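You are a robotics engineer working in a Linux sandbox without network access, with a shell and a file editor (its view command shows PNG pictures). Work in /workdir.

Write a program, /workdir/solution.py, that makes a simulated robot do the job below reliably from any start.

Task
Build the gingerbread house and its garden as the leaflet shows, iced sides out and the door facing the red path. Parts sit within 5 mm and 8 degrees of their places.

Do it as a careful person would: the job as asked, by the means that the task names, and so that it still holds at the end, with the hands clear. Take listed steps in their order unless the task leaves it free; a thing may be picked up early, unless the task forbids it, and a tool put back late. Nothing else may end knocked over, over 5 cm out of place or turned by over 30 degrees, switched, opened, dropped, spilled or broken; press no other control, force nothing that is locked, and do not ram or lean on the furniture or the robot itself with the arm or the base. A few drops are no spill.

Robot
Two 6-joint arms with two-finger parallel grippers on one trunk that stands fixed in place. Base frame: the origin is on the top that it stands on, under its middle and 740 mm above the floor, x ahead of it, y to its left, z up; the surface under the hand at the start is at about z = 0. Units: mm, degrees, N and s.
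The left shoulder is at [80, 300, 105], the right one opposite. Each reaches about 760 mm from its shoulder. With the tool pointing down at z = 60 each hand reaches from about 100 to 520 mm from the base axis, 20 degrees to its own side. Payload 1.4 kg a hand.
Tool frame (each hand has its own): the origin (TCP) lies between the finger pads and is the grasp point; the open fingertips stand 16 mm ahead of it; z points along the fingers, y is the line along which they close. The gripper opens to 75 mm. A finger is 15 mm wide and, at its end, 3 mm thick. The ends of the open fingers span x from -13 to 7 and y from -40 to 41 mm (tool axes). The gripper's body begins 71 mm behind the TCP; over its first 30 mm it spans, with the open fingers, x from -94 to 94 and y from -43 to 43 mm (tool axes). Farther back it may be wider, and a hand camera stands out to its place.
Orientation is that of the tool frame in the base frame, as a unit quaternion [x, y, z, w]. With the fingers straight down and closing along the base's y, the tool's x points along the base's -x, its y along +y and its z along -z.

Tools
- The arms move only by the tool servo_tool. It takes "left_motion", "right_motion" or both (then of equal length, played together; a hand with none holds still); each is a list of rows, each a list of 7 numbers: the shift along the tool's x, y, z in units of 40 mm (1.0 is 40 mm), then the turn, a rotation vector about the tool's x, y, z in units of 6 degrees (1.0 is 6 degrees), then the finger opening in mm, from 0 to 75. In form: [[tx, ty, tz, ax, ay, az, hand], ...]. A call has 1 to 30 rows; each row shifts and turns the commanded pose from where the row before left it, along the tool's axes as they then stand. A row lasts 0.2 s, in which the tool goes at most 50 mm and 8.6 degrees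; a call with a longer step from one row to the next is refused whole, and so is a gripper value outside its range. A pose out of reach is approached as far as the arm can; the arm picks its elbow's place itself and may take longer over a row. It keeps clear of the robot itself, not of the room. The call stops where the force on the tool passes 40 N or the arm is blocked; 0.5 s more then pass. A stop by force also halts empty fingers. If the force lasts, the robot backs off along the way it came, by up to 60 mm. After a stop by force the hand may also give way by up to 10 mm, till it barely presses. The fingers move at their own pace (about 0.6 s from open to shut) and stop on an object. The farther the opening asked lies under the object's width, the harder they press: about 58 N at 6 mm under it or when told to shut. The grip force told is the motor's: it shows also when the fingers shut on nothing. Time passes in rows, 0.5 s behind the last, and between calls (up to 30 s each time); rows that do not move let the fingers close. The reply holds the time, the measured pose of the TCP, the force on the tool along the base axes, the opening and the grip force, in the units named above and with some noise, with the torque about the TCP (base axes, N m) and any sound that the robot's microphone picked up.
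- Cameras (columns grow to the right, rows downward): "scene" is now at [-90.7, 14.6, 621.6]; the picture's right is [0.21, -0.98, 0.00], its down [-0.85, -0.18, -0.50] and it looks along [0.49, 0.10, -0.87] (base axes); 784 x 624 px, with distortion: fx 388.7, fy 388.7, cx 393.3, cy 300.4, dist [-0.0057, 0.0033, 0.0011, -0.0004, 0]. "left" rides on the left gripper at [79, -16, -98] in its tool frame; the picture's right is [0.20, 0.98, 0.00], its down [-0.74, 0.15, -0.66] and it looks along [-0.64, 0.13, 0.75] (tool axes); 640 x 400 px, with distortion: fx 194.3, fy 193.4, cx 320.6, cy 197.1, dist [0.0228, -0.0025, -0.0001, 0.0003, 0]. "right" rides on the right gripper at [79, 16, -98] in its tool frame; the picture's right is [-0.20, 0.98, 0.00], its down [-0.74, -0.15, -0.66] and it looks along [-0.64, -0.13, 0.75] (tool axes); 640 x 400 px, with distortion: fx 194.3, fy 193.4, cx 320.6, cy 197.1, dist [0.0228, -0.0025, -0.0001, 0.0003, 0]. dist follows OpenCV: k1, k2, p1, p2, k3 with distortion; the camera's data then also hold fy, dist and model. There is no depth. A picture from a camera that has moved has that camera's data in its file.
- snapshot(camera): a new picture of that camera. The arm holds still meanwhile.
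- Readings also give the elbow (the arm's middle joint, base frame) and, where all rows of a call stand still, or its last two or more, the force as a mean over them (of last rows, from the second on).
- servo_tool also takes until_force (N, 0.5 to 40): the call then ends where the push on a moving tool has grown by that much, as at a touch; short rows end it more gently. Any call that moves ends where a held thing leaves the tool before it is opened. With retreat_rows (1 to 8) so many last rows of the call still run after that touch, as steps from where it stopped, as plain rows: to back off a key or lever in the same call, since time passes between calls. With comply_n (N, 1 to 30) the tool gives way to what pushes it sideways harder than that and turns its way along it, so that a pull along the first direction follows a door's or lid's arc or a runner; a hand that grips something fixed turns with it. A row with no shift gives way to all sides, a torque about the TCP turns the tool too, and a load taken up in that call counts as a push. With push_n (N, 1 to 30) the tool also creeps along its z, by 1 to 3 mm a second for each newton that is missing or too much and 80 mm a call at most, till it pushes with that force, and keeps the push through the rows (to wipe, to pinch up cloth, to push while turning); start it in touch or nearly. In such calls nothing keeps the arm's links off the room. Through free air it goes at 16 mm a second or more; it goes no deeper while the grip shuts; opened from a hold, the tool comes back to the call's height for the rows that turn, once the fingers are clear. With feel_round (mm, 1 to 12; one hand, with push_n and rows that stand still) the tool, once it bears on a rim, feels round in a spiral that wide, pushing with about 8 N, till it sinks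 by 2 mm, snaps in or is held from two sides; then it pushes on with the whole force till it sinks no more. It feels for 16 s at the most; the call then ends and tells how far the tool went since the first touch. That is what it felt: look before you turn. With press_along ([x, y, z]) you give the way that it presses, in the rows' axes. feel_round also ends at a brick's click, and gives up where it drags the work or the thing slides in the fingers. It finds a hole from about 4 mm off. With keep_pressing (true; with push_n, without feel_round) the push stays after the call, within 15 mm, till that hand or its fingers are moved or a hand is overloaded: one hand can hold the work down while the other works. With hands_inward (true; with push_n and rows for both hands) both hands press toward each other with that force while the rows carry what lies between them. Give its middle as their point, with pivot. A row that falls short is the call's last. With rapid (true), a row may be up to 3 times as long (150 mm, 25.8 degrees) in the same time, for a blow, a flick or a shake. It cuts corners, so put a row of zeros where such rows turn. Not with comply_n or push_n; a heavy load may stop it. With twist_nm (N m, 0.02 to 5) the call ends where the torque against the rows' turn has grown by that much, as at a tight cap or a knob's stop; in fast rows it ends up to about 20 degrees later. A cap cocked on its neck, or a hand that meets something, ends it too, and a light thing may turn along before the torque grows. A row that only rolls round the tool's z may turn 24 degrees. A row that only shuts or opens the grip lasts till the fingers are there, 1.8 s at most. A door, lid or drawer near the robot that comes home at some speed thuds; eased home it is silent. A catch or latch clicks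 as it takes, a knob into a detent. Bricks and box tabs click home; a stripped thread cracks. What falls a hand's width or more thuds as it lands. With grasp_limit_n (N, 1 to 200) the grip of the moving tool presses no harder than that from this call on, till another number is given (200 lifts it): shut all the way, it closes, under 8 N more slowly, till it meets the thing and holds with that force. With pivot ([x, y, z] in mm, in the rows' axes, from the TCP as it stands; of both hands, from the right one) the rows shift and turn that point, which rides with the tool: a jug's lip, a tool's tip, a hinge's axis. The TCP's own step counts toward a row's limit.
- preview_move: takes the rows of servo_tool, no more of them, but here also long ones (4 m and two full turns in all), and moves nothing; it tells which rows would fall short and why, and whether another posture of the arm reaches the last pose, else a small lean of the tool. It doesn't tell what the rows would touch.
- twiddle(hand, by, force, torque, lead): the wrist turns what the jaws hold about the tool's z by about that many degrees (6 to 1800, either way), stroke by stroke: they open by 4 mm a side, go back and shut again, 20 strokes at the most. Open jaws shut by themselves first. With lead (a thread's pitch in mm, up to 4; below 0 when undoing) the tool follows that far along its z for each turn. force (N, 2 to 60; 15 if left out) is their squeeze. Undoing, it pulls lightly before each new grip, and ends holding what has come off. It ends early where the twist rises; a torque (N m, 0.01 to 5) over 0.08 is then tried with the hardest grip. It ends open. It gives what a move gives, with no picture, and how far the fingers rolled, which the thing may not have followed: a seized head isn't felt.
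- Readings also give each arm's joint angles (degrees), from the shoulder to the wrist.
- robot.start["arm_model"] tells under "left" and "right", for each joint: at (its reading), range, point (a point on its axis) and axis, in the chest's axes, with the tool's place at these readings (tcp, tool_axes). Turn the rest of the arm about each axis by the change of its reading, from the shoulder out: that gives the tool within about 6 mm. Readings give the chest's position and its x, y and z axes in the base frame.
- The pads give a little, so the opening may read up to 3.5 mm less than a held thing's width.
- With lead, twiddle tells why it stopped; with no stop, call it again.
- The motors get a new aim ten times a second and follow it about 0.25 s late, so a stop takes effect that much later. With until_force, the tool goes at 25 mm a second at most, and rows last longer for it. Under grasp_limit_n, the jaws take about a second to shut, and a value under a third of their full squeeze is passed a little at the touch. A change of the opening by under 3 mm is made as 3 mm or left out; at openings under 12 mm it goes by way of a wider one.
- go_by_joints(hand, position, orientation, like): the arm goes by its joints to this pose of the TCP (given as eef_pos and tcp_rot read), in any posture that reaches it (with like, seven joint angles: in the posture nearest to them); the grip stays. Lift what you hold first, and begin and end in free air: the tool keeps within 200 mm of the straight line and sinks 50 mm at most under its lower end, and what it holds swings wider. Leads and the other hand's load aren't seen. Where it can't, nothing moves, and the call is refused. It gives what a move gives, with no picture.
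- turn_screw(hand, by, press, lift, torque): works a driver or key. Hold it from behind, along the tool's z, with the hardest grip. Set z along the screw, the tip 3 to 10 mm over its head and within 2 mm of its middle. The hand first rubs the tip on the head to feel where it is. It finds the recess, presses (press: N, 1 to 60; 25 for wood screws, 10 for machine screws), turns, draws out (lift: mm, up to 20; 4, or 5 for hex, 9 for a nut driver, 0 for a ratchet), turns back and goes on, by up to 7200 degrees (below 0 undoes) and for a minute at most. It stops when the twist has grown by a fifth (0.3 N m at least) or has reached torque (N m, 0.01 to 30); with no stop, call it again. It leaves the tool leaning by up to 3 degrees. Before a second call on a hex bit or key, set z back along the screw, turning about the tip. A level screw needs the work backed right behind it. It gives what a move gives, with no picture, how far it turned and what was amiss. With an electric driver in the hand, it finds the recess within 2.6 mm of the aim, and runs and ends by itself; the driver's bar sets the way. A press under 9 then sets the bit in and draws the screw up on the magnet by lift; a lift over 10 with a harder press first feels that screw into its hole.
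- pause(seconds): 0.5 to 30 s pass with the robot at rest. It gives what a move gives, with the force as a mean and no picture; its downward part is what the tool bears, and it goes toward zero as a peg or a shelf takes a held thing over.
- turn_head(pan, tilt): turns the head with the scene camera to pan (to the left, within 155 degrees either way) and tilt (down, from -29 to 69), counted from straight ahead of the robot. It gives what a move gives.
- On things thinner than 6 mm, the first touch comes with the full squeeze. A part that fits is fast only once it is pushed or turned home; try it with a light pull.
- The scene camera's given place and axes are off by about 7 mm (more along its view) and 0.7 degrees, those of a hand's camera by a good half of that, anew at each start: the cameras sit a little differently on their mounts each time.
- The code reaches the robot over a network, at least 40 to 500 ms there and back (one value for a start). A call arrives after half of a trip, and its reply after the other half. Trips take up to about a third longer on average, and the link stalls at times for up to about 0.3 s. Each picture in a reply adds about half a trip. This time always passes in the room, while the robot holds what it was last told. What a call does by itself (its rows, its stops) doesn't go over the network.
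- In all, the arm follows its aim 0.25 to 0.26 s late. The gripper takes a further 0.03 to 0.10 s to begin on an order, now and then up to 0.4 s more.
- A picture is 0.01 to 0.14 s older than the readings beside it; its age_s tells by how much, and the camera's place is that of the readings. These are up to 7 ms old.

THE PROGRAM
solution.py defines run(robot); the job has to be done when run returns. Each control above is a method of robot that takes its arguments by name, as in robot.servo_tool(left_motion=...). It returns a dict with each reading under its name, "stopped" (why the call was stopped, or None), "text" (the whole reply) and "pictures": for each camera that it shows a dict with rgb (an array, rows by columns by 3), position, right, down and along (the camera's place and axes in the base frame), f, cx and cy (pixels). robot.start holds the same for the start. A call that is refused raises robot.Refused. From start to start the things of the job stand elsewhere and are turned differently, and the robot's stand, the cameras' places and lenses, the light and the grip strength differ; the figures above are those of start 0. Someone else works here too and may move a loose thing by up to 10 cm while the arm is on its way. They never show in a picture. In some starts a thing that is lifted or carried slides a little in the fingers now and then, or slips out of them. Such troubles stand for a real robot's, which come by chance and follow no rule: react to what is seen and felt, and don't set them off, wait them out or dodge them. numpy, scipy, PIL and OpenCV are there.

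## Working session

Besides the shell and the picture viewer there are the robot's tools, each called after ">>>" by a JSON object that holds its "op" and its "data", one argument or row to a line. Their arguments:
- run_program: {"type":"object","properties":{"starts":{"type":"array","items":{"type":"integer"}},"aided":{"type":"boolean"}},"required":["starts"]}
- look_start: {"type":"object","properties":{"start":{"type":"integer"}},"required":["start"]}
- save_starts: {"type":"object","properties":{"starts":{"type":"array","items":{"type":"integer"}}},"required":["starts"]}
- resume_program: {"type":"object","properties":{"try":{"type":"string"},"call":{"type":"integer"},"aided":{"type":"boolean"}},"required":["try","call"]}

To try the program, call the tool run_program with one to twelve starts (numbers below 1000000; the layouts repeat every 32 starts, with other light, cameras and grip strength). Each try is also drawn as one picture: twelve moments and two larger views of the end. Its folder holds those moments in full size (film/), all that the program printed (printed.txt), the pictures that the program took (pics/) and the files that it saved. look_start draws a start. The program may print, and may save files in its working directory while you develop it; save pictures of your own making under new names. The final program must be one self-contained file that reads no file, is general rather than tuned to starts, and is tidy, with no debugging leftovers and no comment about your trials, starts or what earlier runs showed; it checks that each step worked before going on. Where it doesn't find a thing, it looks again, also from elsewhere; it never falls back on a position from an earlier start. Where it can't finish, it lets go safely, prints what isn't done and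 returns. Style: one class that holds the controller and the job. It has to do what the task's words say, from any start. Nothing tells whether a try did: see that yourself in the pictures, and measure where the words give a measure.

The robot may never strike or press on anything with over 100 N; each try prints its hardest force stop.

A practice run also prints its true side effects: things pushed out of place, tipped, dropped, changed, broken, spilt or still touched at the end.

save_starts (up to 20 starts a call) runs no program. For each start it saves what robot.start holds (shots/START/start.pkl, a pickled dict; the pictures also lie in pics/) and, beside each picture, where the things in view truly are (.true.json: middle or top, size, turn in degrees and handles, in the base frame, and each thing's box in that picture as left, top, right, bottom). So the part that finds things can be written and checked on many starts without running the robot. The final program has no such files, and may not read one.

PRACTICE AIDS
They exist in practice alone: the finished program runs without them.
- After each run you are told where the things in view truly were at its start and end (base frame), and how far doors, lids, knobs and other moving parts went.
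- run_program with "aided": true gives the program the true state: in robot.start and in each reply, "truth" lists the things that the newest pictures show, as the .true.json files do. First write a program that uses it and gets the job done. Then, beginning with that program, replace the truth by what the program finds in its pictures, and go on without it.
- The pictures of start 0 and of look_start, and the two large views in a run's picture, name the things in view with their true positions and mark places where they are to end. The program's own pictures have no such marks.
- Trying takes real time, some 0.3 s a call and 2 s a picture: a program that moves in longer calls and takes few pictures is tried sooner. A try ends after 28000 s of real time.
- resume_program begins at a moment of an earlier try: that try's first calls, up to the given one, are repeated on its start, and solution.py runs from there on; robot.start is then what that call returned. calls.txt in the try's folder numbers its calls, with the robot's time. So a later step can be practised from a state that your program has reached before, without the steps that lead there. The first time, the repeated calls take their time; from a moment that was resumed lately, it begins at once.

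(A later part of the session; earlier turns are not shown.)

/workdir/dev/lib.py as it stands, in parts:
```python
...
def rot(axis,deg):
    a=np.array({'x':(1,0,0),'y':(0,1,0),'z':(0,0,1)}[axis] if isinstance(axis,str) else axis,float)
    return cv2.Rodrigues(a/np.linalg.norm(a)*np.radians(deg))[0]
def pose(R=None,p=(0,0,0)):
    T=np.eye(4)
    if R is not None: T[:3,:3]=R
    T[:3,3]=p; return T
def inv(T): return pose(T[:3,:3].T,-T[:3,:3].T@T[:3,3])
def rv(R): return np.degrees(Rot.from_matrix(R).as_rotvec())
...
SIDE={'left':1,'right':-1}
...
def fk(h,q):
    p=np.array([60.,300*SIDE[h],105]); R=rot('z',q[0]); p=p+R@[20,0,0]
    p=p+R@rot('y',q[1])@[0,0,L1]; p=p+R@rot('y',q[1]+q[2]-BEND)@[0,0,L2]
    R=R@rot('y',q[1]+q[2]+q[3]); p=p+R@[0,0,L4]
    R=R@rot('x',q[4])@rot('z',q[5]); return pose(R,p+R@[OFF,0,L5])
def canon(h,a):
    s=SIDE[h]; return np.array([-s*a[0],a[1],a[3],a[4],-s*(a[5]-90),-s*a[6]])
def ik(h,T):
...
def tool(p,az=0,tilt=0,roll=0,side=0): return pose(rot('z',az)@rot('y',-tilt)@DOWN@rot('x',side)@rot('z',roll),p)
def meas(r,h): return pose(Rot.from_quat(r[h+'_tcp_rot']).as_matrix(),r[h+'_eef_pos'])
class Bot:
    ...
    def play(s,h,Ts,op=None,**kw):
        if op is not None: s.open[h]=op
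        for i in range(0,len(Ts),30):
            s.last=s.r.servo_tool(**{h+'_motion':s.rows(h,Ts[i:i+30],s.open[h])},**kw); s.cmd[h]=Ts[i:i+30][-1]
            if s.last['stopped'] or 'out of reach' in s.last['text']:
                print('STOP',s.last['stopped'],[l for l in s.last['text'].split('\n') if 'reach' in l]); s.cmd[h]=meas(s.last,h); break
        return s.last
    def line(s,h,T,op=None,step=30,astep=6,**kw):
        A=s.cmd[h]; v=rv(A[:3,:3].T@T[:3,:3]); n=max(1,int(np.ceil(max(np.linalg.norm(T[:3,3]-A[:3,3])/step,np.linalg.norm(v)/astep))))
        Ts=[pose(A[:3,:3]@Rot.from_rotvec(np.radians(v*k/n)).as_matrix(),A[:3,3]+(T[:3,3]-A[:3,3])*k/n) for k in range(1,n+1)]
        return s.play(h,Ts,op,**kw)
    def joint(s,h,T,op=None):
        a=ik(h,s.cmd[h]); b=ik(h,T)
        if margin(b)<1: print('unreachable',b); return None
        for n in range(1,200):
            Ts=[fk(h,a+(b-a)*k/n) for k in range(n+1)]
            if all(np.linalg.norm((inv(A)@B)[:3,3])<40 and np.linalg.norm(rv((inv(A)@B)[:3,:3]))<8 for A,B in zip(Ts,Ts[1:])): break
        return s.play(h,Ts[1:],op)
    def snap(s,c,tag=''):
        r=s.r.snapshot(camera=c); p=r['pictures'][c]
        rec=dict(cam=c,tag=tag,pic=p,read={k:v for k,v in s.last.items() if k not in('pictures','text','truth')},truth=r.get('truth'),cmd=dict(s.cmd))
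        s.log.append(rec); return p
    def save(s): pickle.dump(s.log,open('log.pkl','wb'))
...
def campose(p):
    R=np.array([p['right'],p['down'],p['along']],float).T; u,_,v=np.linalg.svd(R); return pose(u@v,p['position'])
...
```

View /workdir/pics/m1.png

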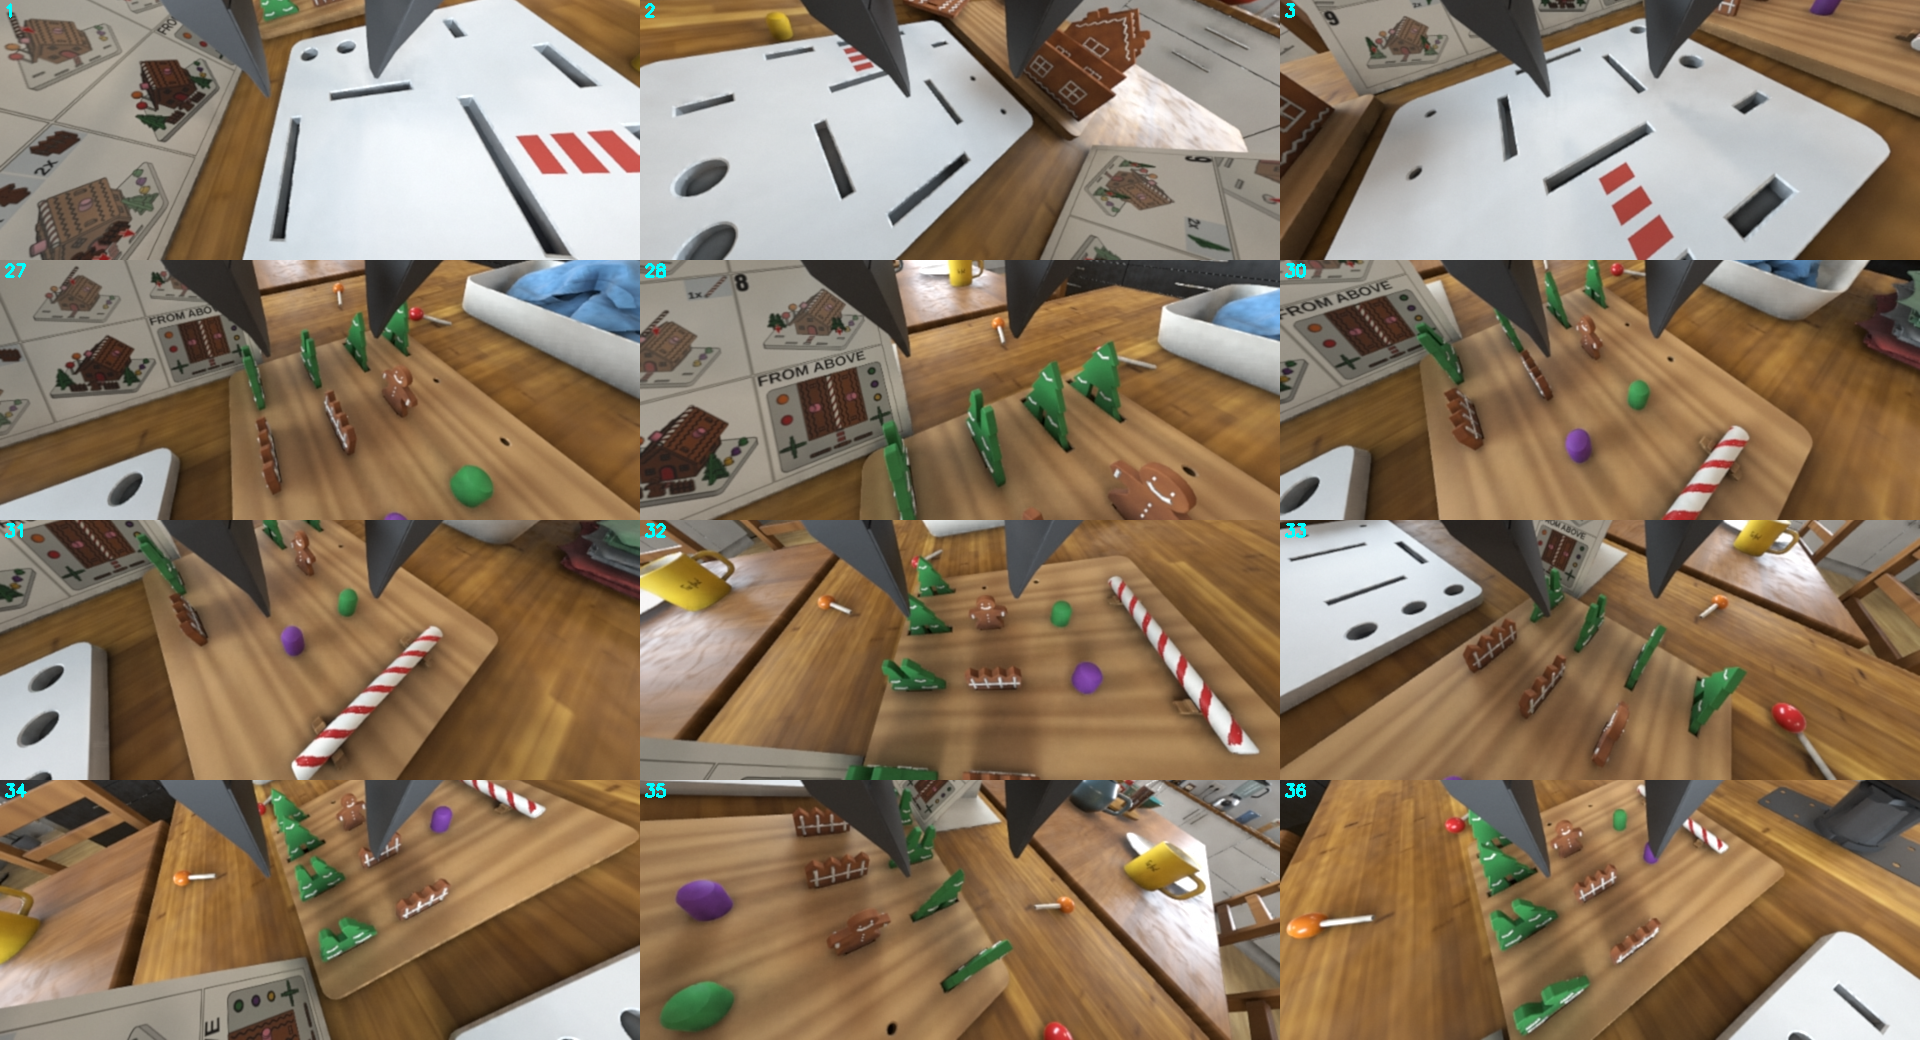

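View /workdir/pics/m2.png

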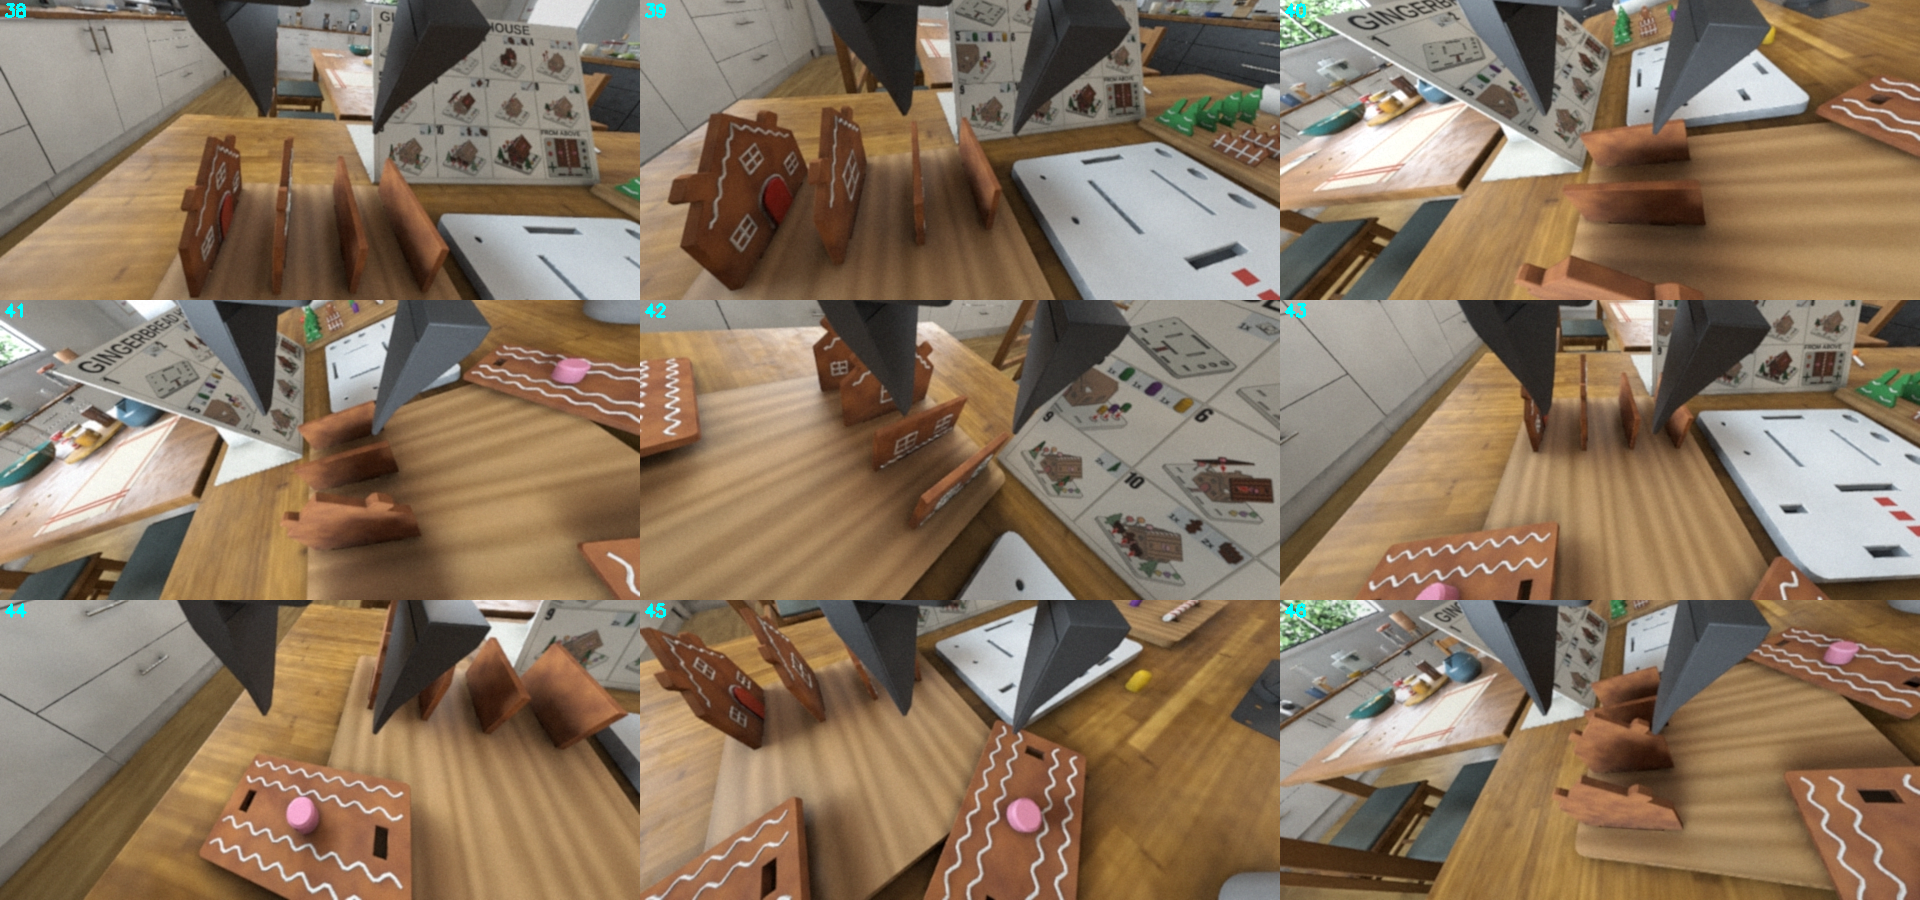

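```bash
cd /workdir/dev && cat > ba_board.py <<'E'
from lib import *
from scipy.optimize import least_squares
np.set_printoptions(precision=2,suppress=True,linewidth=160)
def pr(p,Y):
    x=Y[...,0]/Y[...,2];y=Y[...,1]/Y[...,2];k1,k2,p1,p2,_=p['dist'];r=x*x+y*y;g=1+k1*r+k2*r*r
    return np.stack([p['f']*(x*g+2*p1*x*y+p2*(r+2*x*x))+p['cx'],p['fy']*(y*g+p1*(r+2*y*y)+2*p2*x*y)+p['cy']],-1)
def ex(v): return pose(cv2.Rodrigues(np.array(v[3:],float))[0],v[:3])
SL=[(90,0,11,72),(-30,0,11,72),(30,52,62,11),(30,-52,62,11),(-50,106,11,27),(-50,-106,11,27),(-89,52,11,36),(-89,-52,11,36),(-89,0,11,23)]
HO=[(78,109,9),(24,109,9),(83,-109,21),(43,-109,21),(3,-109,21)]
def model(SL=SL,HO=HO,out=(212,276),st=3):
    P=[];N=[];I=[]
    for k,(x,y,a,b) in enumerate(list(SL)+[(0,0,*out)]):
        o=k==len(SL)
        for j,(nx,ny) in enumerate(((1,0),(-1,0),(0,1),(0,-1))):
            l=(b if nx else a)/2-(18 if o else 2); n=max(2,int(([11,72][0] if 0 else 2*l)/st/(3 if o else 1)))
            n=[20,3][int(l<8)] if not o else 30
            for t in np.linspace(-l,l,n):
                P.append((x+nx*a/2+abs(ny)*t,y+ny*b/2+abs(nx)*t,18)); N.append((nx*(1 if o else -1),ny*(1 if o else -1),0)); I.append(k*4+j)
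    for k,(x,y,d) in enumerate(HO):
        for t in np.linspace(0,2*np.pi,20,endpoint=False):
            P.append((x+d/2*np.cos(t),y+d/2*np.sin(t),18)); N.append((-np.cos(t),-np.sin(t),0)); I.append(100+k)
    return np.array(P),np.array(N,float),np.array(I)
def samp(im,uv):
    uv=uv.astype(np.float32); return cv2.remap(im,uv[...,0],uv[...,1],cv2.INTER_LINEAR,borderMode=cv2.BORDER_REPLICATE)
def geom(p,M,P,N):
    Y=P@M[:3,:3].T+M[:3,3]; uv=pr(p,Y); t=pr(p,Y+.1*np.cross([0,0,1],N)@M[:3,:3].T)-uv; t/=np.linalg.norm(t,axis=1)[:,None]
    n=np.c_[t[:,1],-t[:,0]]; n*=np.sign(((pr(p,Y+.1*N@M[:3,:3].T)-uv)*n).sum(1))[:,None]
    return Y,uv,n
def gripmask(L,cam):
    a=np.array([cv2.GaussianBlur(l['pic']['rgb'],(0,0),1).astype(np.float32) for l in L if l['cam']==cam])
    m=((a.max(-1)<150)&(a.max(-1)-a.min(-1)<25)).mean(0)>.85
    return cv2.dilate(m.astype(np.uint8),np.ones((7,7)))
def fit(p,M,P,N,mask,coarse=True):
    g=p['rgb'][...,2].astype(np.float32); H,W=g.shape
    if coarse:
        lg=np.log(g+20); gx=cv2.Sobel(cv2.GaussianBlur(lg,(0,0),1),-1,1,0)/8; gy=cv2.Sobel(cv2.GaussianBlur(lg,(0,0),1),-1,0,1)/8
        m=np.hypot(gx,gy)+.05; G=np.dstack([gx/m,gy/m])*(1-mask[...,None]); rng=np.random.default_rng(0)
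        for sc,bl in ((1,3),(.5,2),(.25,1.5),(.12,1)):
            Gb=cv2.GaussianBlur(G.astype(np.float32),(0,0),bl); Y,uv,n=geom(p,M,P,N); ok=(Y[:,2]>30)&(uv[:,0]>0)&(uv[:,0]<W)&(uv[:,1]>0)&(uv[:,1]<H); Y,n=Y[ok][::2],n[ok][::2]
            v=rng.normal(size=(3000,6))*sc*[4,4,4,.04,.04,.04]; v[0]=0
            U=pr(p,Y+v[:,None,:3]+np.cross(v[:,None,3:],Y-[0,0,100])); s=-(samp(Gb,U)*n).sum((1,2)); b=v[s.argmax()]
            M=pose(None,[0,0,100])@ex(b)@pose(None,[0,0,-100])@M
    gs=cv2.GaussianBlur(g,(0,0),.6)
    for R in (5,4,3,2,2,2):
        Y,uv,n=geom(p,M,P,N); d=np.arange(-R,R+.01,.25)
        pf=samp(gs,uv[:,None]+(d[None,:,None]-.5)*n[:,None])-samp(gs,uv[:,None]+(d[None,:,None]+.5)*n[:,None])
        k=pf.argmax(1); w=np.exp(-(d[None]-d[k][:,None])**2/2)*np.maximum(pf,0)**3+1e-9; e=(w*d).sum(1)/w.sum(1)
        ok=(Y[:,2]>30)&(uv[:,0]>4)&(uv[:,0]<W-4)&(uv[:,1]>4)&(uv[:,1]<H-4)&(samp(mask.astype(np.float32),uv[None])[0]==0)&(pf.max(1)>8)&(k>0)&(k<len(d)-1)
        tg=uv+e[:,None]*n
        r=least_squares(lambda v:((pr(p,Y[ok]@ex(v)[:3,:3].T+v[:3])-tg[ok])*n[ok]).sum(1),np.zeros(6),loss='cauchy',f_scale=.5); M=ex(r.x)@M
    return M,ok,tg,n,r.fun
if __name__=='__main__':
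    L=pickle.load(open('../runs/006_start2/log.pkl','rb')); B=pose(rot('z',-2),[327,-120,0]); masks={c:gripmask(L,c) for c in SIDE}
    V=[l for l in L if l['tag']=='board']; sl=np.array(SL,float); ho=np.array(HO,float)
    for it in range(4):
        P,N,I=model(sl,ho)
        for l in V:
            l['M'],l['ok'],l['tg'],l['n'],res=fit(l['pic'],l.get('M',inv(campose(l['pic']))@B),P,N,masks[l['cam']],it<2); l['res']=np.median(abs(res))
        G=[l for l in V if l['res']<.5+(it==0)]
        print(it,len(G),np.array([l['res'] for l in V]))
        def f(v):
            P,N,I=model(v[:36].reshape(9,4),v[36:].reshape(5,3)); return np.concatenate([((pr(l['pic'],P[l['ok']]@l['M'][:3,:3].T+l['M'][:3,3])-l['tg'][l['ok']])*l['n'][l['ok']]).sum(1) for l in G])
        v=least_squares(f,np.r_[sl.ravel(),ho.ravel()],loss='cauchy',f_scale=.5,max_nfev=8).x; sl=v[:36].reshape(9,4); ho=v[36:].reshape(5,3)
    print(sl,ho,sep='\n')
    for l in V:
        E=inv(campose(l['pic']))@B@inv(l['M']); print(l['cam'][0],canon(l['cam'],l['read'][l['cam']+'_joint angles']),E[:3,3],rv(E[:3,:3]),round(l['res'],2))
    pickle.dump((V,masks),open('board_views.pkl','wb'))
    s=5; Yg,Xg=np.meshgrid(np.arange(145,-145,-1/s),np.arange(112,-112,-1/s)); Pg=np.dstack([Xg,Yg,Xg*0+18]); acc=0; ws=1e-12
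    for l in G:
        Y=Pg@l['M'][:3,:3].T+l['M'][:3,3]; uv=pr(l['pic'],Y); c=inv(l['M'])[:3,3]; dd=np.linalg.norm(Pg-c,axis=2)
        w=((c[2]-18)/dd)**12/dd**2*(Y[...,2]>30)*(uv[...,0]>0)*(uv[...,0]<639)*(uv[...,1]>0)*(uv[...,1]<260)*(samp(masks[l['cam']].astype(np.float32),uv)==0)*(np.hypot(Y[...,0],Y[...,1])<2.2*Y[...,2])
        acc=acc+samp(l['pic']['rgb'].astype(np.float32),uv)*w[...,None]; ws=ws+w
    cv2.imwrite('../pics/m1.png',(acc/ws[...,None])[...,::-1])
E
time python3 ba_board.py
```

```text
0 40 [0.37 0.51 0.5  0.32 0.25 0.38 0.34 0.5  0.35 0.43 0.33 0.29 0.55 0.17 0.37 0.37 0.36 0.45 0.39 0.54 0.43 0.47 0.52 0.55 0.37 0.31 0.39 0.57 0.5  0.47 0.35
 0.5  0.4  0.43 0.33 0.51 0.46 0.2  0.55 0.49]
1 39 [0.34 0.61 0.36 0.25 0.39 0.31 0.31 0.34 0.4  0.39 0.34 0.19 0.39 0.27 0.3  0.39 0.26 0.42 0.33 0.44 0.41 0.37 0.38 0.45 0.28 0.32 0.39 0.44 0.37 0.37 0.4
 0.44 0.38 0.45 0.32 0.4  0.33 0.23 0.41 0.41]Traceback (most recent call last):
  File "/workdir/dev/ba_board.py", line 63, in <module>
    v=least_squares(f,np.r_[sl.ravel(),ho.ravel()],loss='cauchy',f_scale=.5,max_nfev=8).x; sl=v[:36].reshape(9,4); ho=v[36:].reshape(5,3)
      ~~~~~~~~~~~~~^^^^^^^^^^^^^^^^^^^^^^^^^^^^^^^^^^^^^^^^^^^^^^^^^^^^^^^^^^^^^^^^^^^^
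    return func(*args, **kwargs)
    result = trf(vector_fun.fun, vector_fun.jac, x0, f0, J0, lb, ub, ftol, xtol,
                 gtol, max_nfev, x_scale, loss_function, tr_solver,
                 tr_options.copy(), verbose, callback=callback_wrapped)
    return trf_no_bounds(
        fun, jac, x0, f0, J0, ftol, xtol, gtol, max_nfev, x_scale,
        loss_function, tr_solver, tr_options, verbose, callback=callback)
    f_new = fun(x_new)
    self._update_fun()
    ~~~~~~~~~~~~~~~~^^
    self.f = self.fun_wrapped(xp_copy(self.x))
             ~~~~~~~~~~~~~~~~^^^^^^^^^^^^^^^^^
    return np.atleast_1d(self.fun(x))
                         ~~~~~~~~^^^
    return self.f(x, *self.args, **self.kwargs)
           ~~~~~~^^^^^^^^^^^^^^^^^^^^^^^^^^^^^^
  File "/workdir/dev/ba_board.py", line 62, in f
    P,N,I=model(v[:36].reshape(9,4),v[36:].reshape(5,3)); return np.concatenate([((pr(l['pic'],P[l['ok']]@l['M'][:3,:3].T+l['M'][:3,3])-l['tg'][l['ok']])*l['n'][l['ok']]).sum(1) for l in G])
                                                                                               ~^^^^^^^^^
IndexError: boolean index did not match indexed array along axis 0; size of axis is 668 but size of corresponding boolean axis is 634

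real	0m25.239s
user	0m25.562s
sys	0m1.579s
```

View /workdir/pics/m1.png

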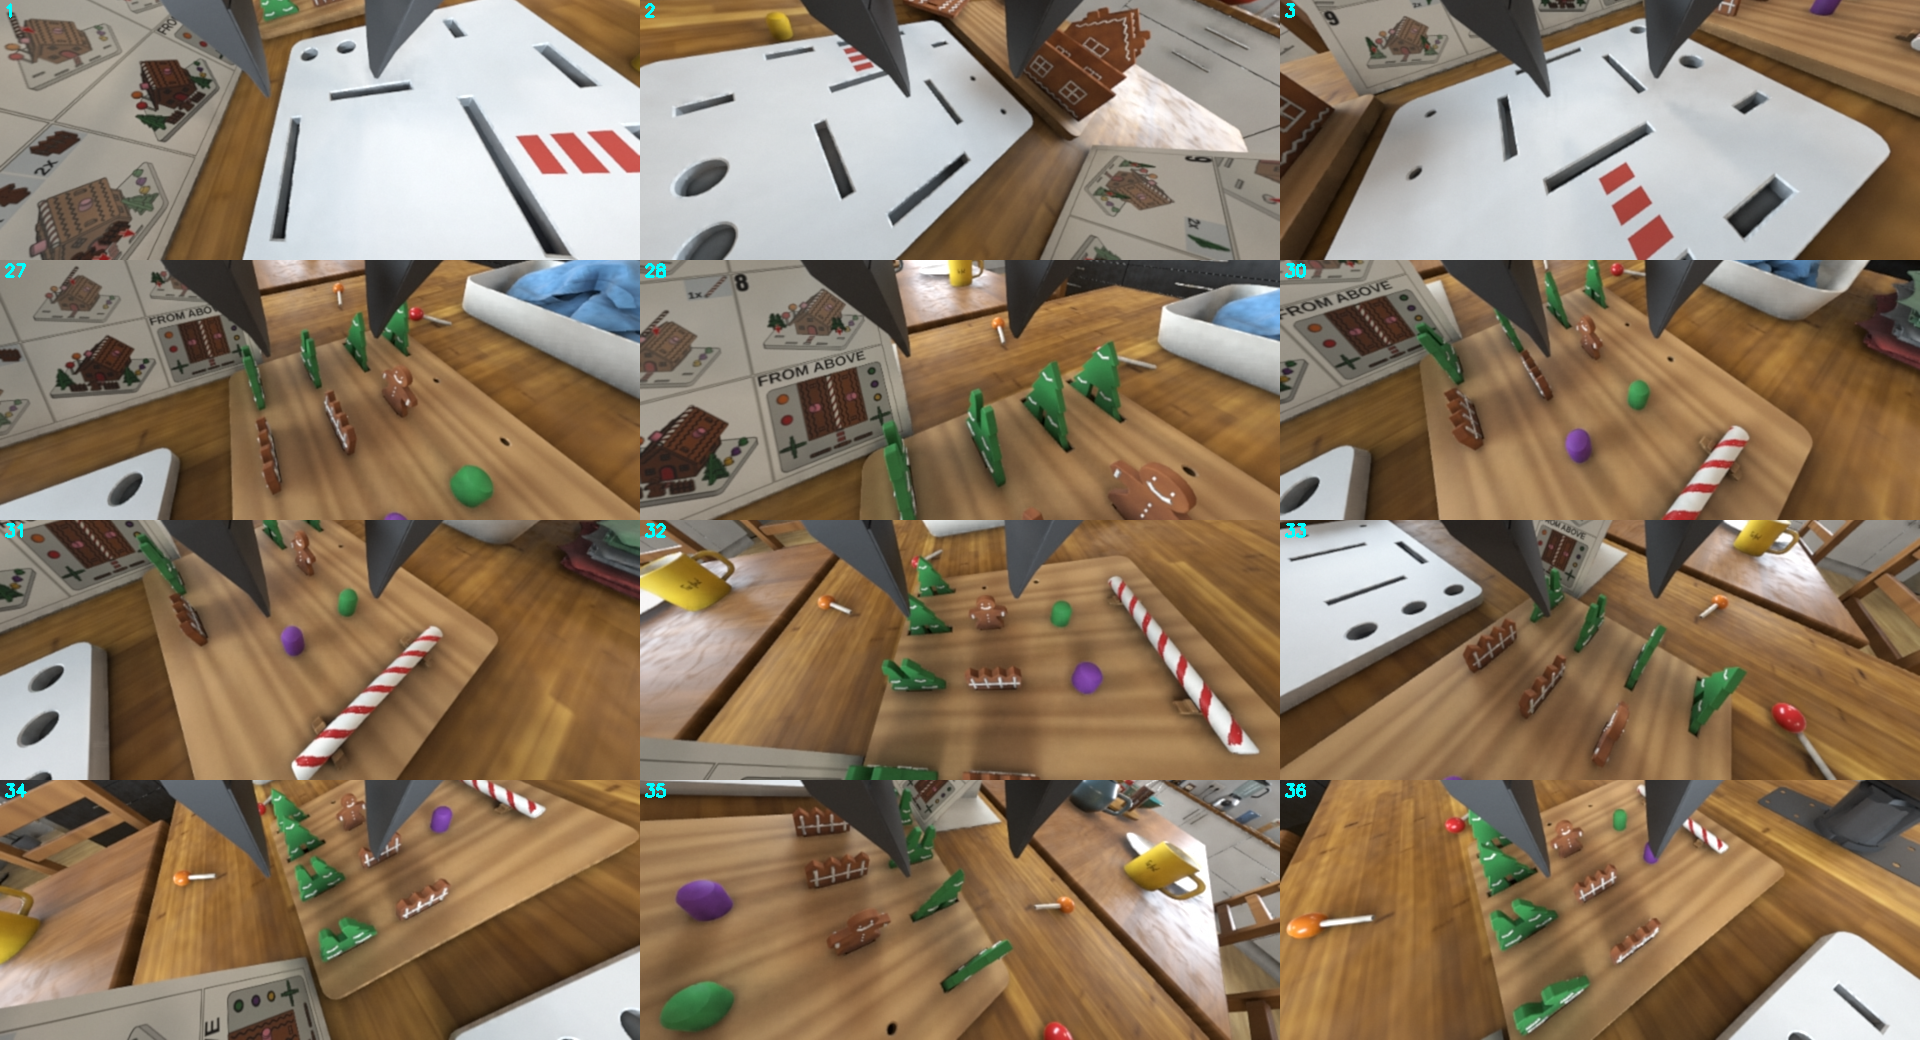

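```bash
cd /workdir/dev && python3 - <<'E'
s=open('ba_board.py').read()
s=s.replace("n=[20,3][int(l<8)] if not o else 30","n=[20,3][int((b if nx else a)<18)] if not o else 30")
s=s.replace("def samp(","""def cham(P,N,I,M,c):
    # P: lower rim of chamfer lifted to top; choose the rim that is seen
    cam=inv(M)[:3,3]; v=cam-P; hor=-(v*N).sum(1); out=(I>=36)&(I<40)
    low=(hor>0)|(v[:,2]*c[0]>-hor*c[1])
    Q=np.where(low[:,None],P-[0,0,c[1]],P+N*0-N*-c[0]*-1)
    hor=(v*N).sum(1); low=(hor>0)|(v[:,2]*c[0]>-hor*c[1])
    Q=np.where(low[:,None],P-[0,0,c[1]],P-N*c[0])
    Qo=np.where((hor>0)[:,None],P-[0,0,c[2]],P-N*c[2]*.5-[0,0,c[2]*.3])
    return np.where(out[:,None],Qo,Q)
def samp(""")
s=s.replace("sl=np.array(SL,float); ho=np.array(HO,float)","sl=np.array(SL,float); sl[:,2:]-=2; ho=np.array(HO,float); c=np.array([1.2,1.2,1.])")
s=s.replace("fit(l['pic'],l.get('M',inv(campose(l['pic']))@B),P,N,","fit(l['pic'],l.get('M',inv(campose(l['pic']))@B),cham(P,N,I,l.get('M',inv(campose(l['pic']))@B),c),N,")
s=s.replace("v[36:].reshape(5,3)","v[36:51].reshape(5,3)").replace("P[l['ok']]@l['M']","cham(P,N,I,l['M'],v[51:])[l['ok']]@l['M']").replace("ho.ravel()]","ho.ravel(),c]").replace("    print(sl,ho,sep","        c=v[51:]\n    print(sl,ho,c,sep").replace("range(4):\n        P,N","range(7):\n        P,N").replace("print(it,len(G),np.array([l['res'] for l in V]))","print(it,len(G),np.median([l['res'] for l in V]))")
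open('ba_board.py','w').write(s)
E
time python3 ba_board.py
```

```text
0 40 0.45537930414310834
1 40 0.29249198222993766
2 40 0.19911632970268683
3 40 0.17397649390540276
4 40 0.16114989238016397
5 40 0.15767373372289542
6 40 0.15566328781790112
[[  88.55    0.01    7.59   71.62]
 [ -29.94    0.06    7.59   71.88]
 [  29.59   51.53   61.72    7.53]
 [  29.34  -51.46   61.64    7.52]
 [ -50.37  106.47    7.54   26.35]
 [ -50.65 -106.07    7.67   25.67]
 [ -88.55   52.51    7.65   36.51]
 [ -88.62  -52.07    7.66   35.71]
 [ -88.57    0.08    7.63   21.93]]
[[  76.33  107.66    6.68]
 [  21.56  107.84    6.61]
 [  83.71 -109.68   18.92]
 [  44.06 -109.81   19.11]
 [   4.25 -110.     19.22]]
[ 0.82  1.16 -0.29]
r [ 20.6   2.2 118.9  42.4  11.2 101.2] [-4.95 -0.59  0.26] [-0.05  1.74 -4.24] 0.13
r [  34.1    4.6  106.7   51.9  -10.3 -110.8] [-3.73 -4.26 -1.59] [-0.26  3.15 -2.33] 0.17
r [ 27.8   4.9 114.9  46.6   6.3  49.9] [-5.88  0.88 -1.55] [ 1.09  2.19 -4.04] 0.18
r [ 22.8  16.   80.2  71.6  -9.8 -15.7] [-6.56  0.27 -1.56] [ 1.11  2.84 -2.93] 0.16
r [ 28.   17.7  96.3  54.8  -3.3 -43.8] [-7.71 -1.73 -1.47] [ 0.77  3.14 -2.42] 0.15
r [ 25.7  24.8  81.7  71.5  -1.4 -11. ] [-6.24  1.43 -0.71] [ 1.08  2.93 -3.09] 0.19
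r [ 53.1   2.3 104.   55.9  10.3 -40.7] [-8.41 -3.05 -2.04] [ 1.06  3.56 -2.72] 0.2
r [ 20.2  15.1 101.7  58.8  -0.4  17.6] [-5.49  2.2  -1.6 ] [ 1.28  2.43 -3.57] 0.16
r [35.6 29.5 68.3 83.   0.3  2.8] [-7.48  3.25  0.33] [ 1.36  2.47 -2.98] 0.15
r [28.9 30.2 76.  65.  -1.  59.5] [-5.25  0.1  -0.4 ] [ 0.59  1.67 -4.26] 0.14
r [ 51.8   6.5 102.3  60.5  11.5 -30. ] [-8.39 -1.81 -1.78] [ 1.19  3.27 -2.91] 0.17
r [ 36.1  18.   81.4  65.3  13.1 -28. ] [-6.46 -1.77 -0.43] [ 0.85  3.61 -2.97] 0.17
r [ 35.1  16.3  81.1  80.    0.2 -40.7] [-7.86 -0.32 -0.74] [ 0.81  3.39 -2.78] 0.15
r [ 27.6  14.4  94.4  51.4  -0.5 -58.3] [-5.36 -2.62  0.35] [ 0.49  3.52 -2.51] 0.16
r [34.3 25.2 88.8 59.  -3.6 22.4] [-7.79  2.59 -0.24] [ 1.21  1.87 -3.56] 0.15
r [ 31.   25.5  82.9  68.3  -3.1 -84.5] [-5.9  -1.86  0.2 ] [-0.05  3.38 -2.63] 0.14
r [39.2 30.9 68.8 79.  -0.7 -2.3] [-8.88  2.06 -0.33] [ 1.39  2.56 -2.99] 0.15
r [26.9 16.5 80.4 74.9  4.6 68.2] [-5.15 -0.31 -1.17] [ 0.76  1.83 -4.29] 0.16
r [ 27.8   9.9  92.4  57.1  -6.4 -75.8] [-5.11 -4.27 -1.49] [ 0.26  3.25 -2.28] 0.15
r [ 28.2   7.2 110.3  54.9  -5.7  44.7] [-6.07  2.5  -0.41] [ 0.93  1.82 -3.67] 0.14
r [41.3  8.  95.4 57.1 -0.7 16.2] [-8.37  0.73 -1.27] [ 1.38  2.11 -3.51] 0.15
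r [ 40.2  29.6  81.3  62.6  -2.2 -50.1] [-7.1  -1.34 -0.98] [ 0.87  3.26 -2.77] 0.15
r [ 36.9  12.7  95.3  66.1   4.1 -42. ] [-7.04 -1.08 -0.43] [ 0.73  3.55 -2.86] 0.16
r [25.7 19.4 96.8 45.2 -7.7 53.4] [-5.37  0.68 -0.36] [ 0.85  1.65 -4.14] 0.14
r [ 25.8  16.2 101.1  50.9 -10.   12.1] [-7.08  1.88 -0.78] [ 1.26  2.07 -3.3 ] 0.17
r [ 49.4   1.3 109.9  47.6   3.1 -57.1] [-7.06 -4.23 -2.14] [ 0.75  3.5  -2.54] 0.14
l [-53.5  21.8  74.8  59.9   8.   41.6] [-8.13 -4.83 -2.13] [ 1.06  3.45 -1.49] 0.2
l [-59.9  40.1  47.7  74.3  -6.4 -52. ] [-6.86 -8.19  3.19] [-1.26  3.37 -1.3 ] 0.13
l [-56.   40.3  47.5  79.6  -2.8 -29.7] [-8.85 -7.75  1.47] [-0.84  3.54 -1.  ] 0.15
l [-50.2  32.7  74.8  41.9  12.3 -20.5] [-6.74 -7.52  0.07] [-0.2   3.76 -0.87] 0.16
l [-50.3  31.1  72.4  46.8   0.5  21.5] [-8.07 -6.24 -1.33] [ 0.58  3.28 -1.26] 0.17
l [-62.2  20.9  79.   46.8  -8.4  -3.7] [-7.06 -6.91 -1.24] [ 0.12  3.31 -0.87] 0.17
l [-53.2  38.8  58.9  61.4  -3.5   4.8] [-8.83 -6.24 -0.55] [ 0.12  3.44 -0.94] 0.15
l [-50.3  45.4  38.8  73.7   0.1 -24.2] [-8.2  -6.64  1.22] [-0.34  3.53 -0.93] 0.18
l [-57.1  17.9  86.5  43.4  10.   35.8] [-7.89 -6.09 -2.83] [ 1.05  3.44 -1.36] 0.2
l [-48.9  36.3  57.5  69.3   1.8 -35.9] [-7.57 -7.46  1.11] [-0.85  3.26 -1.07] 0.15
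l [-50.   36.   57.9  63.3   3.   14.3] [-6.92 -6.33 -0.19] [ 0.53  3.48 -1.23] 0.17
l [-49.9  35.2  69.2  45.3 -10.7 -72.3] [-5.64 -7.91  2.42] [-1.17  2.98 -1.22] 0.19
l [-54.5  35.4  55.1  74.5  -0.8 -48.4] [-6.86 -7.    3.42] [-1.35  3.5  -1.39] 0.14
l [-48.2  34.2  66.9  58.8  11.4  -9.1] [-7.39 -6.79  0.54] [-0.11  3.66 -0.92] 0.15[ WARN:0@60.285] global loadsave.cpp:1063 imwrite_ Unsupported depth image for selected encoder is fallbacked to CV_8U.

real	1m0.595s
user	1m6.575s
sys	0m2.173s
```

View /workdir/pics/m1.png

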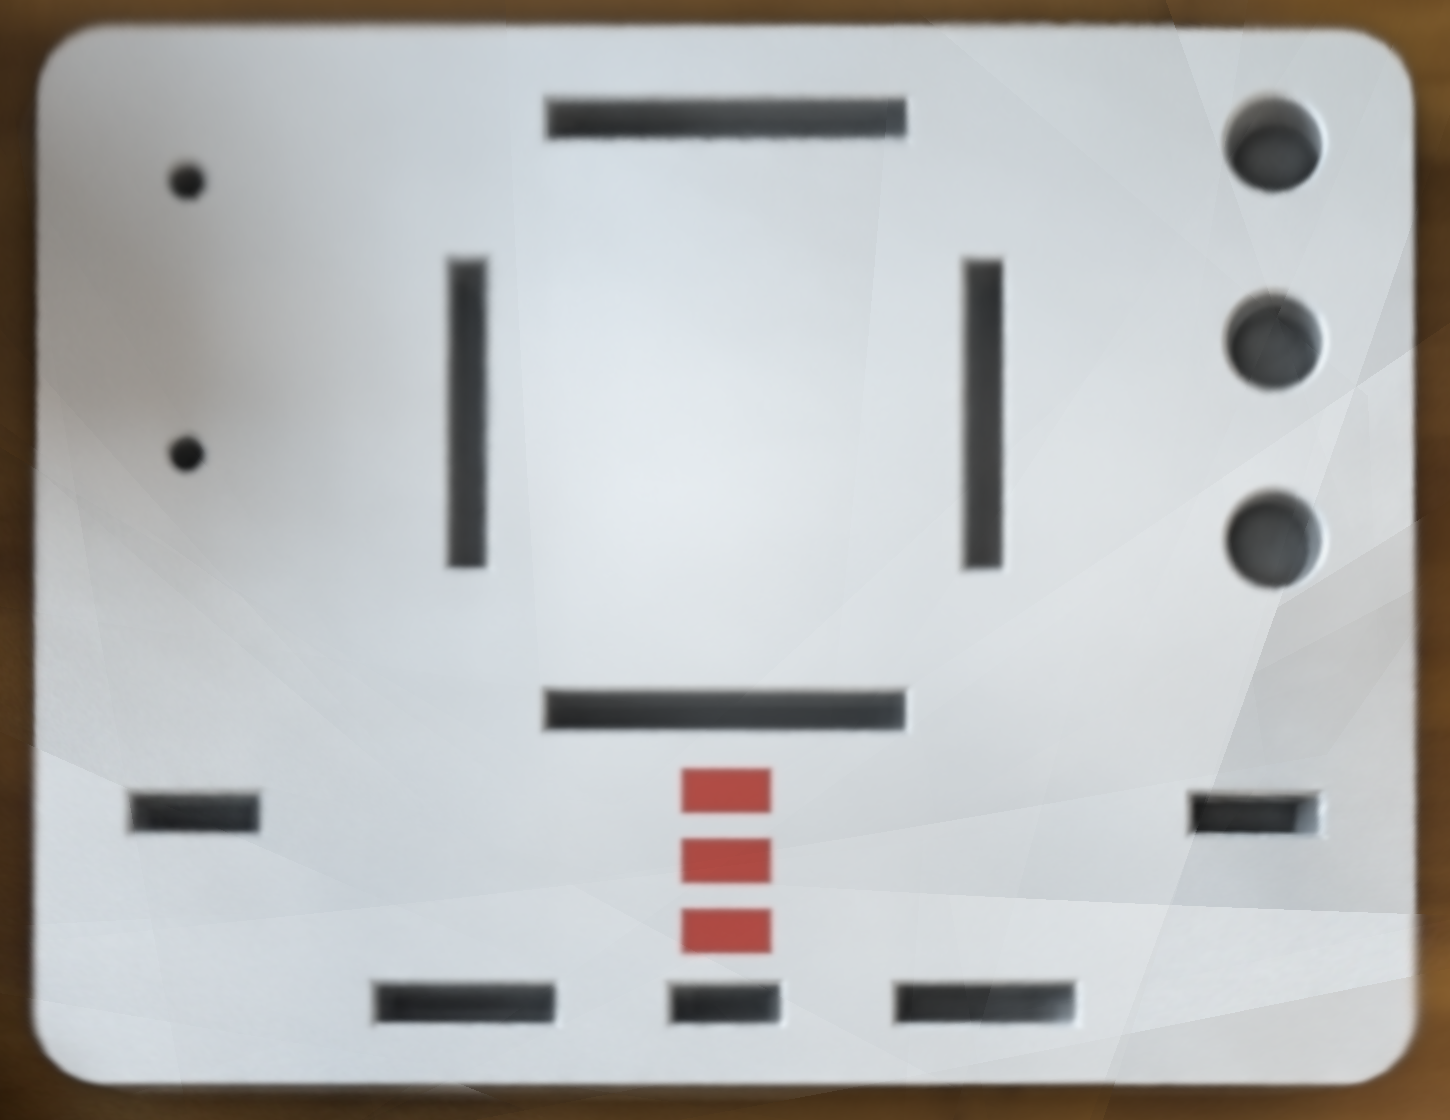

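```bash
cd /workdir/dev && cat > armfit.py <<'E'
from ba_board import *
V,masks=pickle.load(open('board_views.pkl','rb')); B=pose(rot('z',-2),[327,-120,0])
def frames(h,q):
    p0=np.array([60.,300*SIDE[h],105]); R=rot('z',q[0]); p1=p0+R@[20,0,0]; y=R[:,1]
    p2=p1+R@rot('y',q[1])@[0,0,L1]; p3=p2+R@rot('y',q[1]+q[2]-BEND)@[0,0,L2]
    R=R@rot('y',q[1]+q[2]+q[3]); p4=p3+R@[0,0,L4]; x=R[:,0]; R=R@rot('x',q[4])@rot('z',q[5])
    return [p0,p1,p2,p3,p4,p4],[np.array([0,0,1.]),y,y,y,x,R[:,2]],pose(R,p4+R@[OFF,0,L5])
def grav(h,q):
    P,A,T=frames(h,q); ms=[(1,1.5,(P[1]+P[2])/2),(2,1.,(P[2]+P[3])/2),(3,.45,(P[3]+P[4])/2),(4,.4,P[4]),(5,.7,(T@[-35,0,-95,1])[:3])]
    return np.array([sum(np.cross(c-P[j],[0,0,-9.81*m])@A[j] for k,m,c in ms if k>=j)/1000 for j in range(6)])
for h in ('right','left'):
    U=[l for l in V if l['cam']==h]
    Q=np.array([ik(h,meas(l['read'],h)) for l in U]); Qj=np.array([canon(h,l['read'][h+'_joint angles']) for l in U]); Qc=np.array([ik(h,l['cmd'][h]) for l in U])
    X=[inv(fk(h,q))@campose(l['pic']) for q,l in zip(Qj,U)]; X0=pose(Rot.from_matrix([x[:3,:3] for x in X]).mean().as_matrix(),np.mean([x[:3,3] for x in X],0))
    print(h,'mount',X0[:3,3],np.std([x[:3,3] for x in X],0)); Q=np.array([ik(h,campose(l['pic'])@inv(X0)) for l in U])
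    G=np.array([grav(h,q) for q in Q]); D=np.sign(np.diff(Q,axis=0,prepend=Q[:1]))
    print('read-cmd mean',(Qj-Qc).mean(0),'std',(Qj-Qc).std(0),'by dir',((Qj-Qc)*D).mean(0),'grav',G.mean(0),G.std(0))
    for name,use in (('mount only',[0,0,0,0,0]),('offs',[1,0,0,0,0]),('offs+sag',[1,1,0,0,0]),('offs+sag+sign',[1,1,1,0,0]),('offs+sag+dir',[1,1,0,1,0]),('offs+sag+gain',[1,1,0,0,1]),('all',[1,1,1,1,1])):
        def f(v,full=False):
            r=[]
            for q,g,d,l in zip(Q,G,D,U):
                qq=q+use[0]*v[:6]+use[1]*v[6:12]*g+use[2]*v[12:18]*np.tanh(g/.05)+use[3]*v[18:24]*d+use[4]*v[24:30]*(q-Q.mean(0))/50
                Tt=fk(h,qq); E=inv(Tt)@ex(np.r_[v[36:38],0,0,0,np.radians(v[38])])@B@inv(l['M'])@inv(X0@ex(np.r_[v[30:33],np.radians(v[33:36])]))
                r.append(np.r_[E[:3,3],rv(E[:3,:3])*3])
            return np.array(r) if full else np.r_[np.ravel(r),.3*v/np.r_[[3]*6,[1]*6,[1]*18,[3]*3,[.5]*3,.4,.4,.4]]
        v=least_squares(f,np.zeros(39)).x; r=f(v,True); print(name,'rms',r.std(0)/[1,1,1,3,3,3])
        if name in('offs+sag','all'): print('   ',v[:30].reshape(5,6),v[30:])
E
python3 armfit.py
```

```text
right mount [ 78.04  16.57 -98.11] [0.49 0.61 0.28]
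read-cmd mean [-0.04 -0.17  0.08 -0.02 -0.2   0.04] std [0.35 0.66 0.7  0.49 0.42 0.49] by dir [-0.3  -0.57 -0.6  -0.41 -0.41 -0.46] grav [ 0.    7.52  5.25  0.23 -0.01  0.  ] [0.   1.21 0.17 0.17 0.06 0.01]
mount only rms [1.29 1.34 0.95 0.87 0.48 0.23]
offs rms [0.85 0.85 0.51 0.15 0.14 0.15]
offs+sag rms [0.74 0.71 0.42 0.09 0.15 0.15]
    [[-1.25 -1.14 -0.5   0.6  -0.4  -3.93]
 [ 0.    0.08  0.29  0.38  2.63  0.44]
 [-0.   -0.   -0.   -0.    0.   -0.  ]
 [ 0.    0.    0.   -0.    0.   -0.  ]
 [ 0.   -0.    0.    0.   -0.    0.  ]] [ 3.13 -0.54 -1.96  0.13 -0.05 -0.44 -0.21 -0.13 -1.2 ]
offs+sag+sign rms [0.73 0.68 0.41 0.09 0.16 0.15]
offs+sag+dir rms [0.37 0.29 0.33 0.09 0.12 0.07]
offs+sag+gain rms [0.74 0.63 0.38 0.09 0.14 0.16]
all rms [0.28 0.26 0.33 0.09 0.12 0.06]
    [[-0.97  0.45 -1.96  0.72 -0.42 -4.01]
 [ 0.   -0.08  0.51  0.05  1.19 -0.01]
 [ 0.    0.05 -0.22  0.12  0.07 -0.12]
 [-0.17 -0.06 -0.02 -0.02 -0.07 -0.01]
 [-0.02  0.94 -0.05  0.08  0.21 -0.01]] [ 3.14 -0.56 -1.86  0.11 -0.06 -0.45 -0.18  0.11 -0.83]
left mount [ 77.94 -16.53 -97.72] [0.5  0.79 0.51]
read-cmd mean [ 0.11 -0.02  0.24 -0.15 -0.07 -0.1 ] std [0.29 0.79 0.83 0.6  0.47 0.45] by dir [-0.23 -0.68 -0.6  -0.49 -0.41 -0.41] grav [ 0.   10.19  5.52  0.53 -0.02  0.  ] [0.   0.83 0.22 0.15 0.05 0.01]
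mount only rms [1.06 0.98 0.6  0.31 0.68 0.16]
offs rms [0.43 0.69 0.4  0.12 0.14 0.14]
offs+sag rms [0.43 0.69 0.37 0.09 0.1  0.14]
    [[ 0.01 -0.57  0.66 -0.22 -1.46 -3.45]
 [-0.    0.04 -0.    0.65  1.22  0.5 ]
 [-0.   -0.    0.   -0.    0.    0.  ]
 [ 0.    0.    0.    0.    0.    0.  ]
 [-0.   -0.    0.   -0.    0.    0.  ]] [-0.97 -4.69 -0.49 -0.17  0.5   0.38 -0.1  -0.08  0.43]
offs+sag+sign rms [0.42 0.66 0.38 0.09 0.09 0.14]
offs+sag+dir rms [0.23 0.43 0.32 0.07 0.09 0.11]
offs+sag+gain rms [0.43 0.66 0.36 0.08 0.1  0.13]
all rms [0.22 0.4  0.32 0.08 0.08 0.11]
    [[-0.02 -0.17  1.43 -0.23 -1.43 -3.44]
 [-0.    0.02 -0.18  0.57 -0.35  0.04]
 [ 0.   -0.02  0.16 -0.03  0.11  0.23]
 [-0.09 -0.03  0.02  0.   -0.03 -0.04]
 [ 0.19  0.   -0.14 -0.15 -0.31  0.06]] [-0.95 -4.11 -1.03 -0.21  0.49  0.38 -0.08 -0.06  0.36]
```

```bash
cd /workdir
cat >> dev/lib.py <<'E'
def jac(h,q):
    T=fk(h,q); return np.array([np.r_[(fk(h,q+e*.01)[:3,3]-T[:3,3]),rv(fk(h,q+e*.01)[:3,:3]@T[:3,:3].T)]/.01 for e in np.eye(6)]).T
def readq(r,h):
    q=canon(h,r[h+'_joint angles']); J=jac(h,q)[:3]; e=np.array(r[h+'_eef_pos'])-fk(h,q)[:3,3]
    return q+J.T@np.linalg.solve(J@J.T+np.eye(3)*4,e)
E
cat > solution.py <<'E'
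import sys; sys.path.insert(0,'/workdir/dev')
from lib import *
np.set_printoptions(precision=2,suppress=True,linewidth=170)
def run(robot):
    b=Bot(robot); rng=np.random.default_rng(1); h='right'
    b.line('right',tool([170,-540,190],-58,25)); b.joint('right',tool([300,-330,200],0,30))
    b.joint(h,tool([400,-130,70],20,10))
    for op in (75,60,45,30,15,0,75):
        b.play(h,[b.cmd[h]]*5,op); b.snap(h,('open',op)); print(op,b.last['right_gripper_width'],b.last['right_grip_force'])
    band=np.array([.3,.57,.6,.41,.41,.46]); D=[]
    for base in (tool([380,-130,70],0,10),tool([420,-30,90],10,30,40)):
        b.joint(h,base); q0=ik(h,base)
        for k in range(22):
            s=[.3,1,1,3,8][k%5]
            qt=ik(h,pose(base[:3,:3],base[:3,3]+rng.normal(size=3)*s)); q=readq(b.last,h); e=qt-q
            qc=qt+band*np.clip(e/.03,-1,1)
            b.play(h,[fk(h,qc)]*(1 if k%2 else 3)); q1=readq(b.last,h); r1=b.last
            b.last=robot.pause(seconds=1.0); q2=readq(b.last,h)
            print(k,'e',e,'res',q1-qt,'later',q2-q1,'mm',fk(h,q2)[:3,3]-fk(h,qt)[:3,3])
            D.append((q,qt,qc,q1,q2,b.last[h+'_mean force'],b.last[h+'_wrist_torque']))
            if k%3==0: b.snap(h,'fine')
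    pickle.dump(D,open('fric.pkl','wb'))
    b.save()
E
```

```text
(no output)
```

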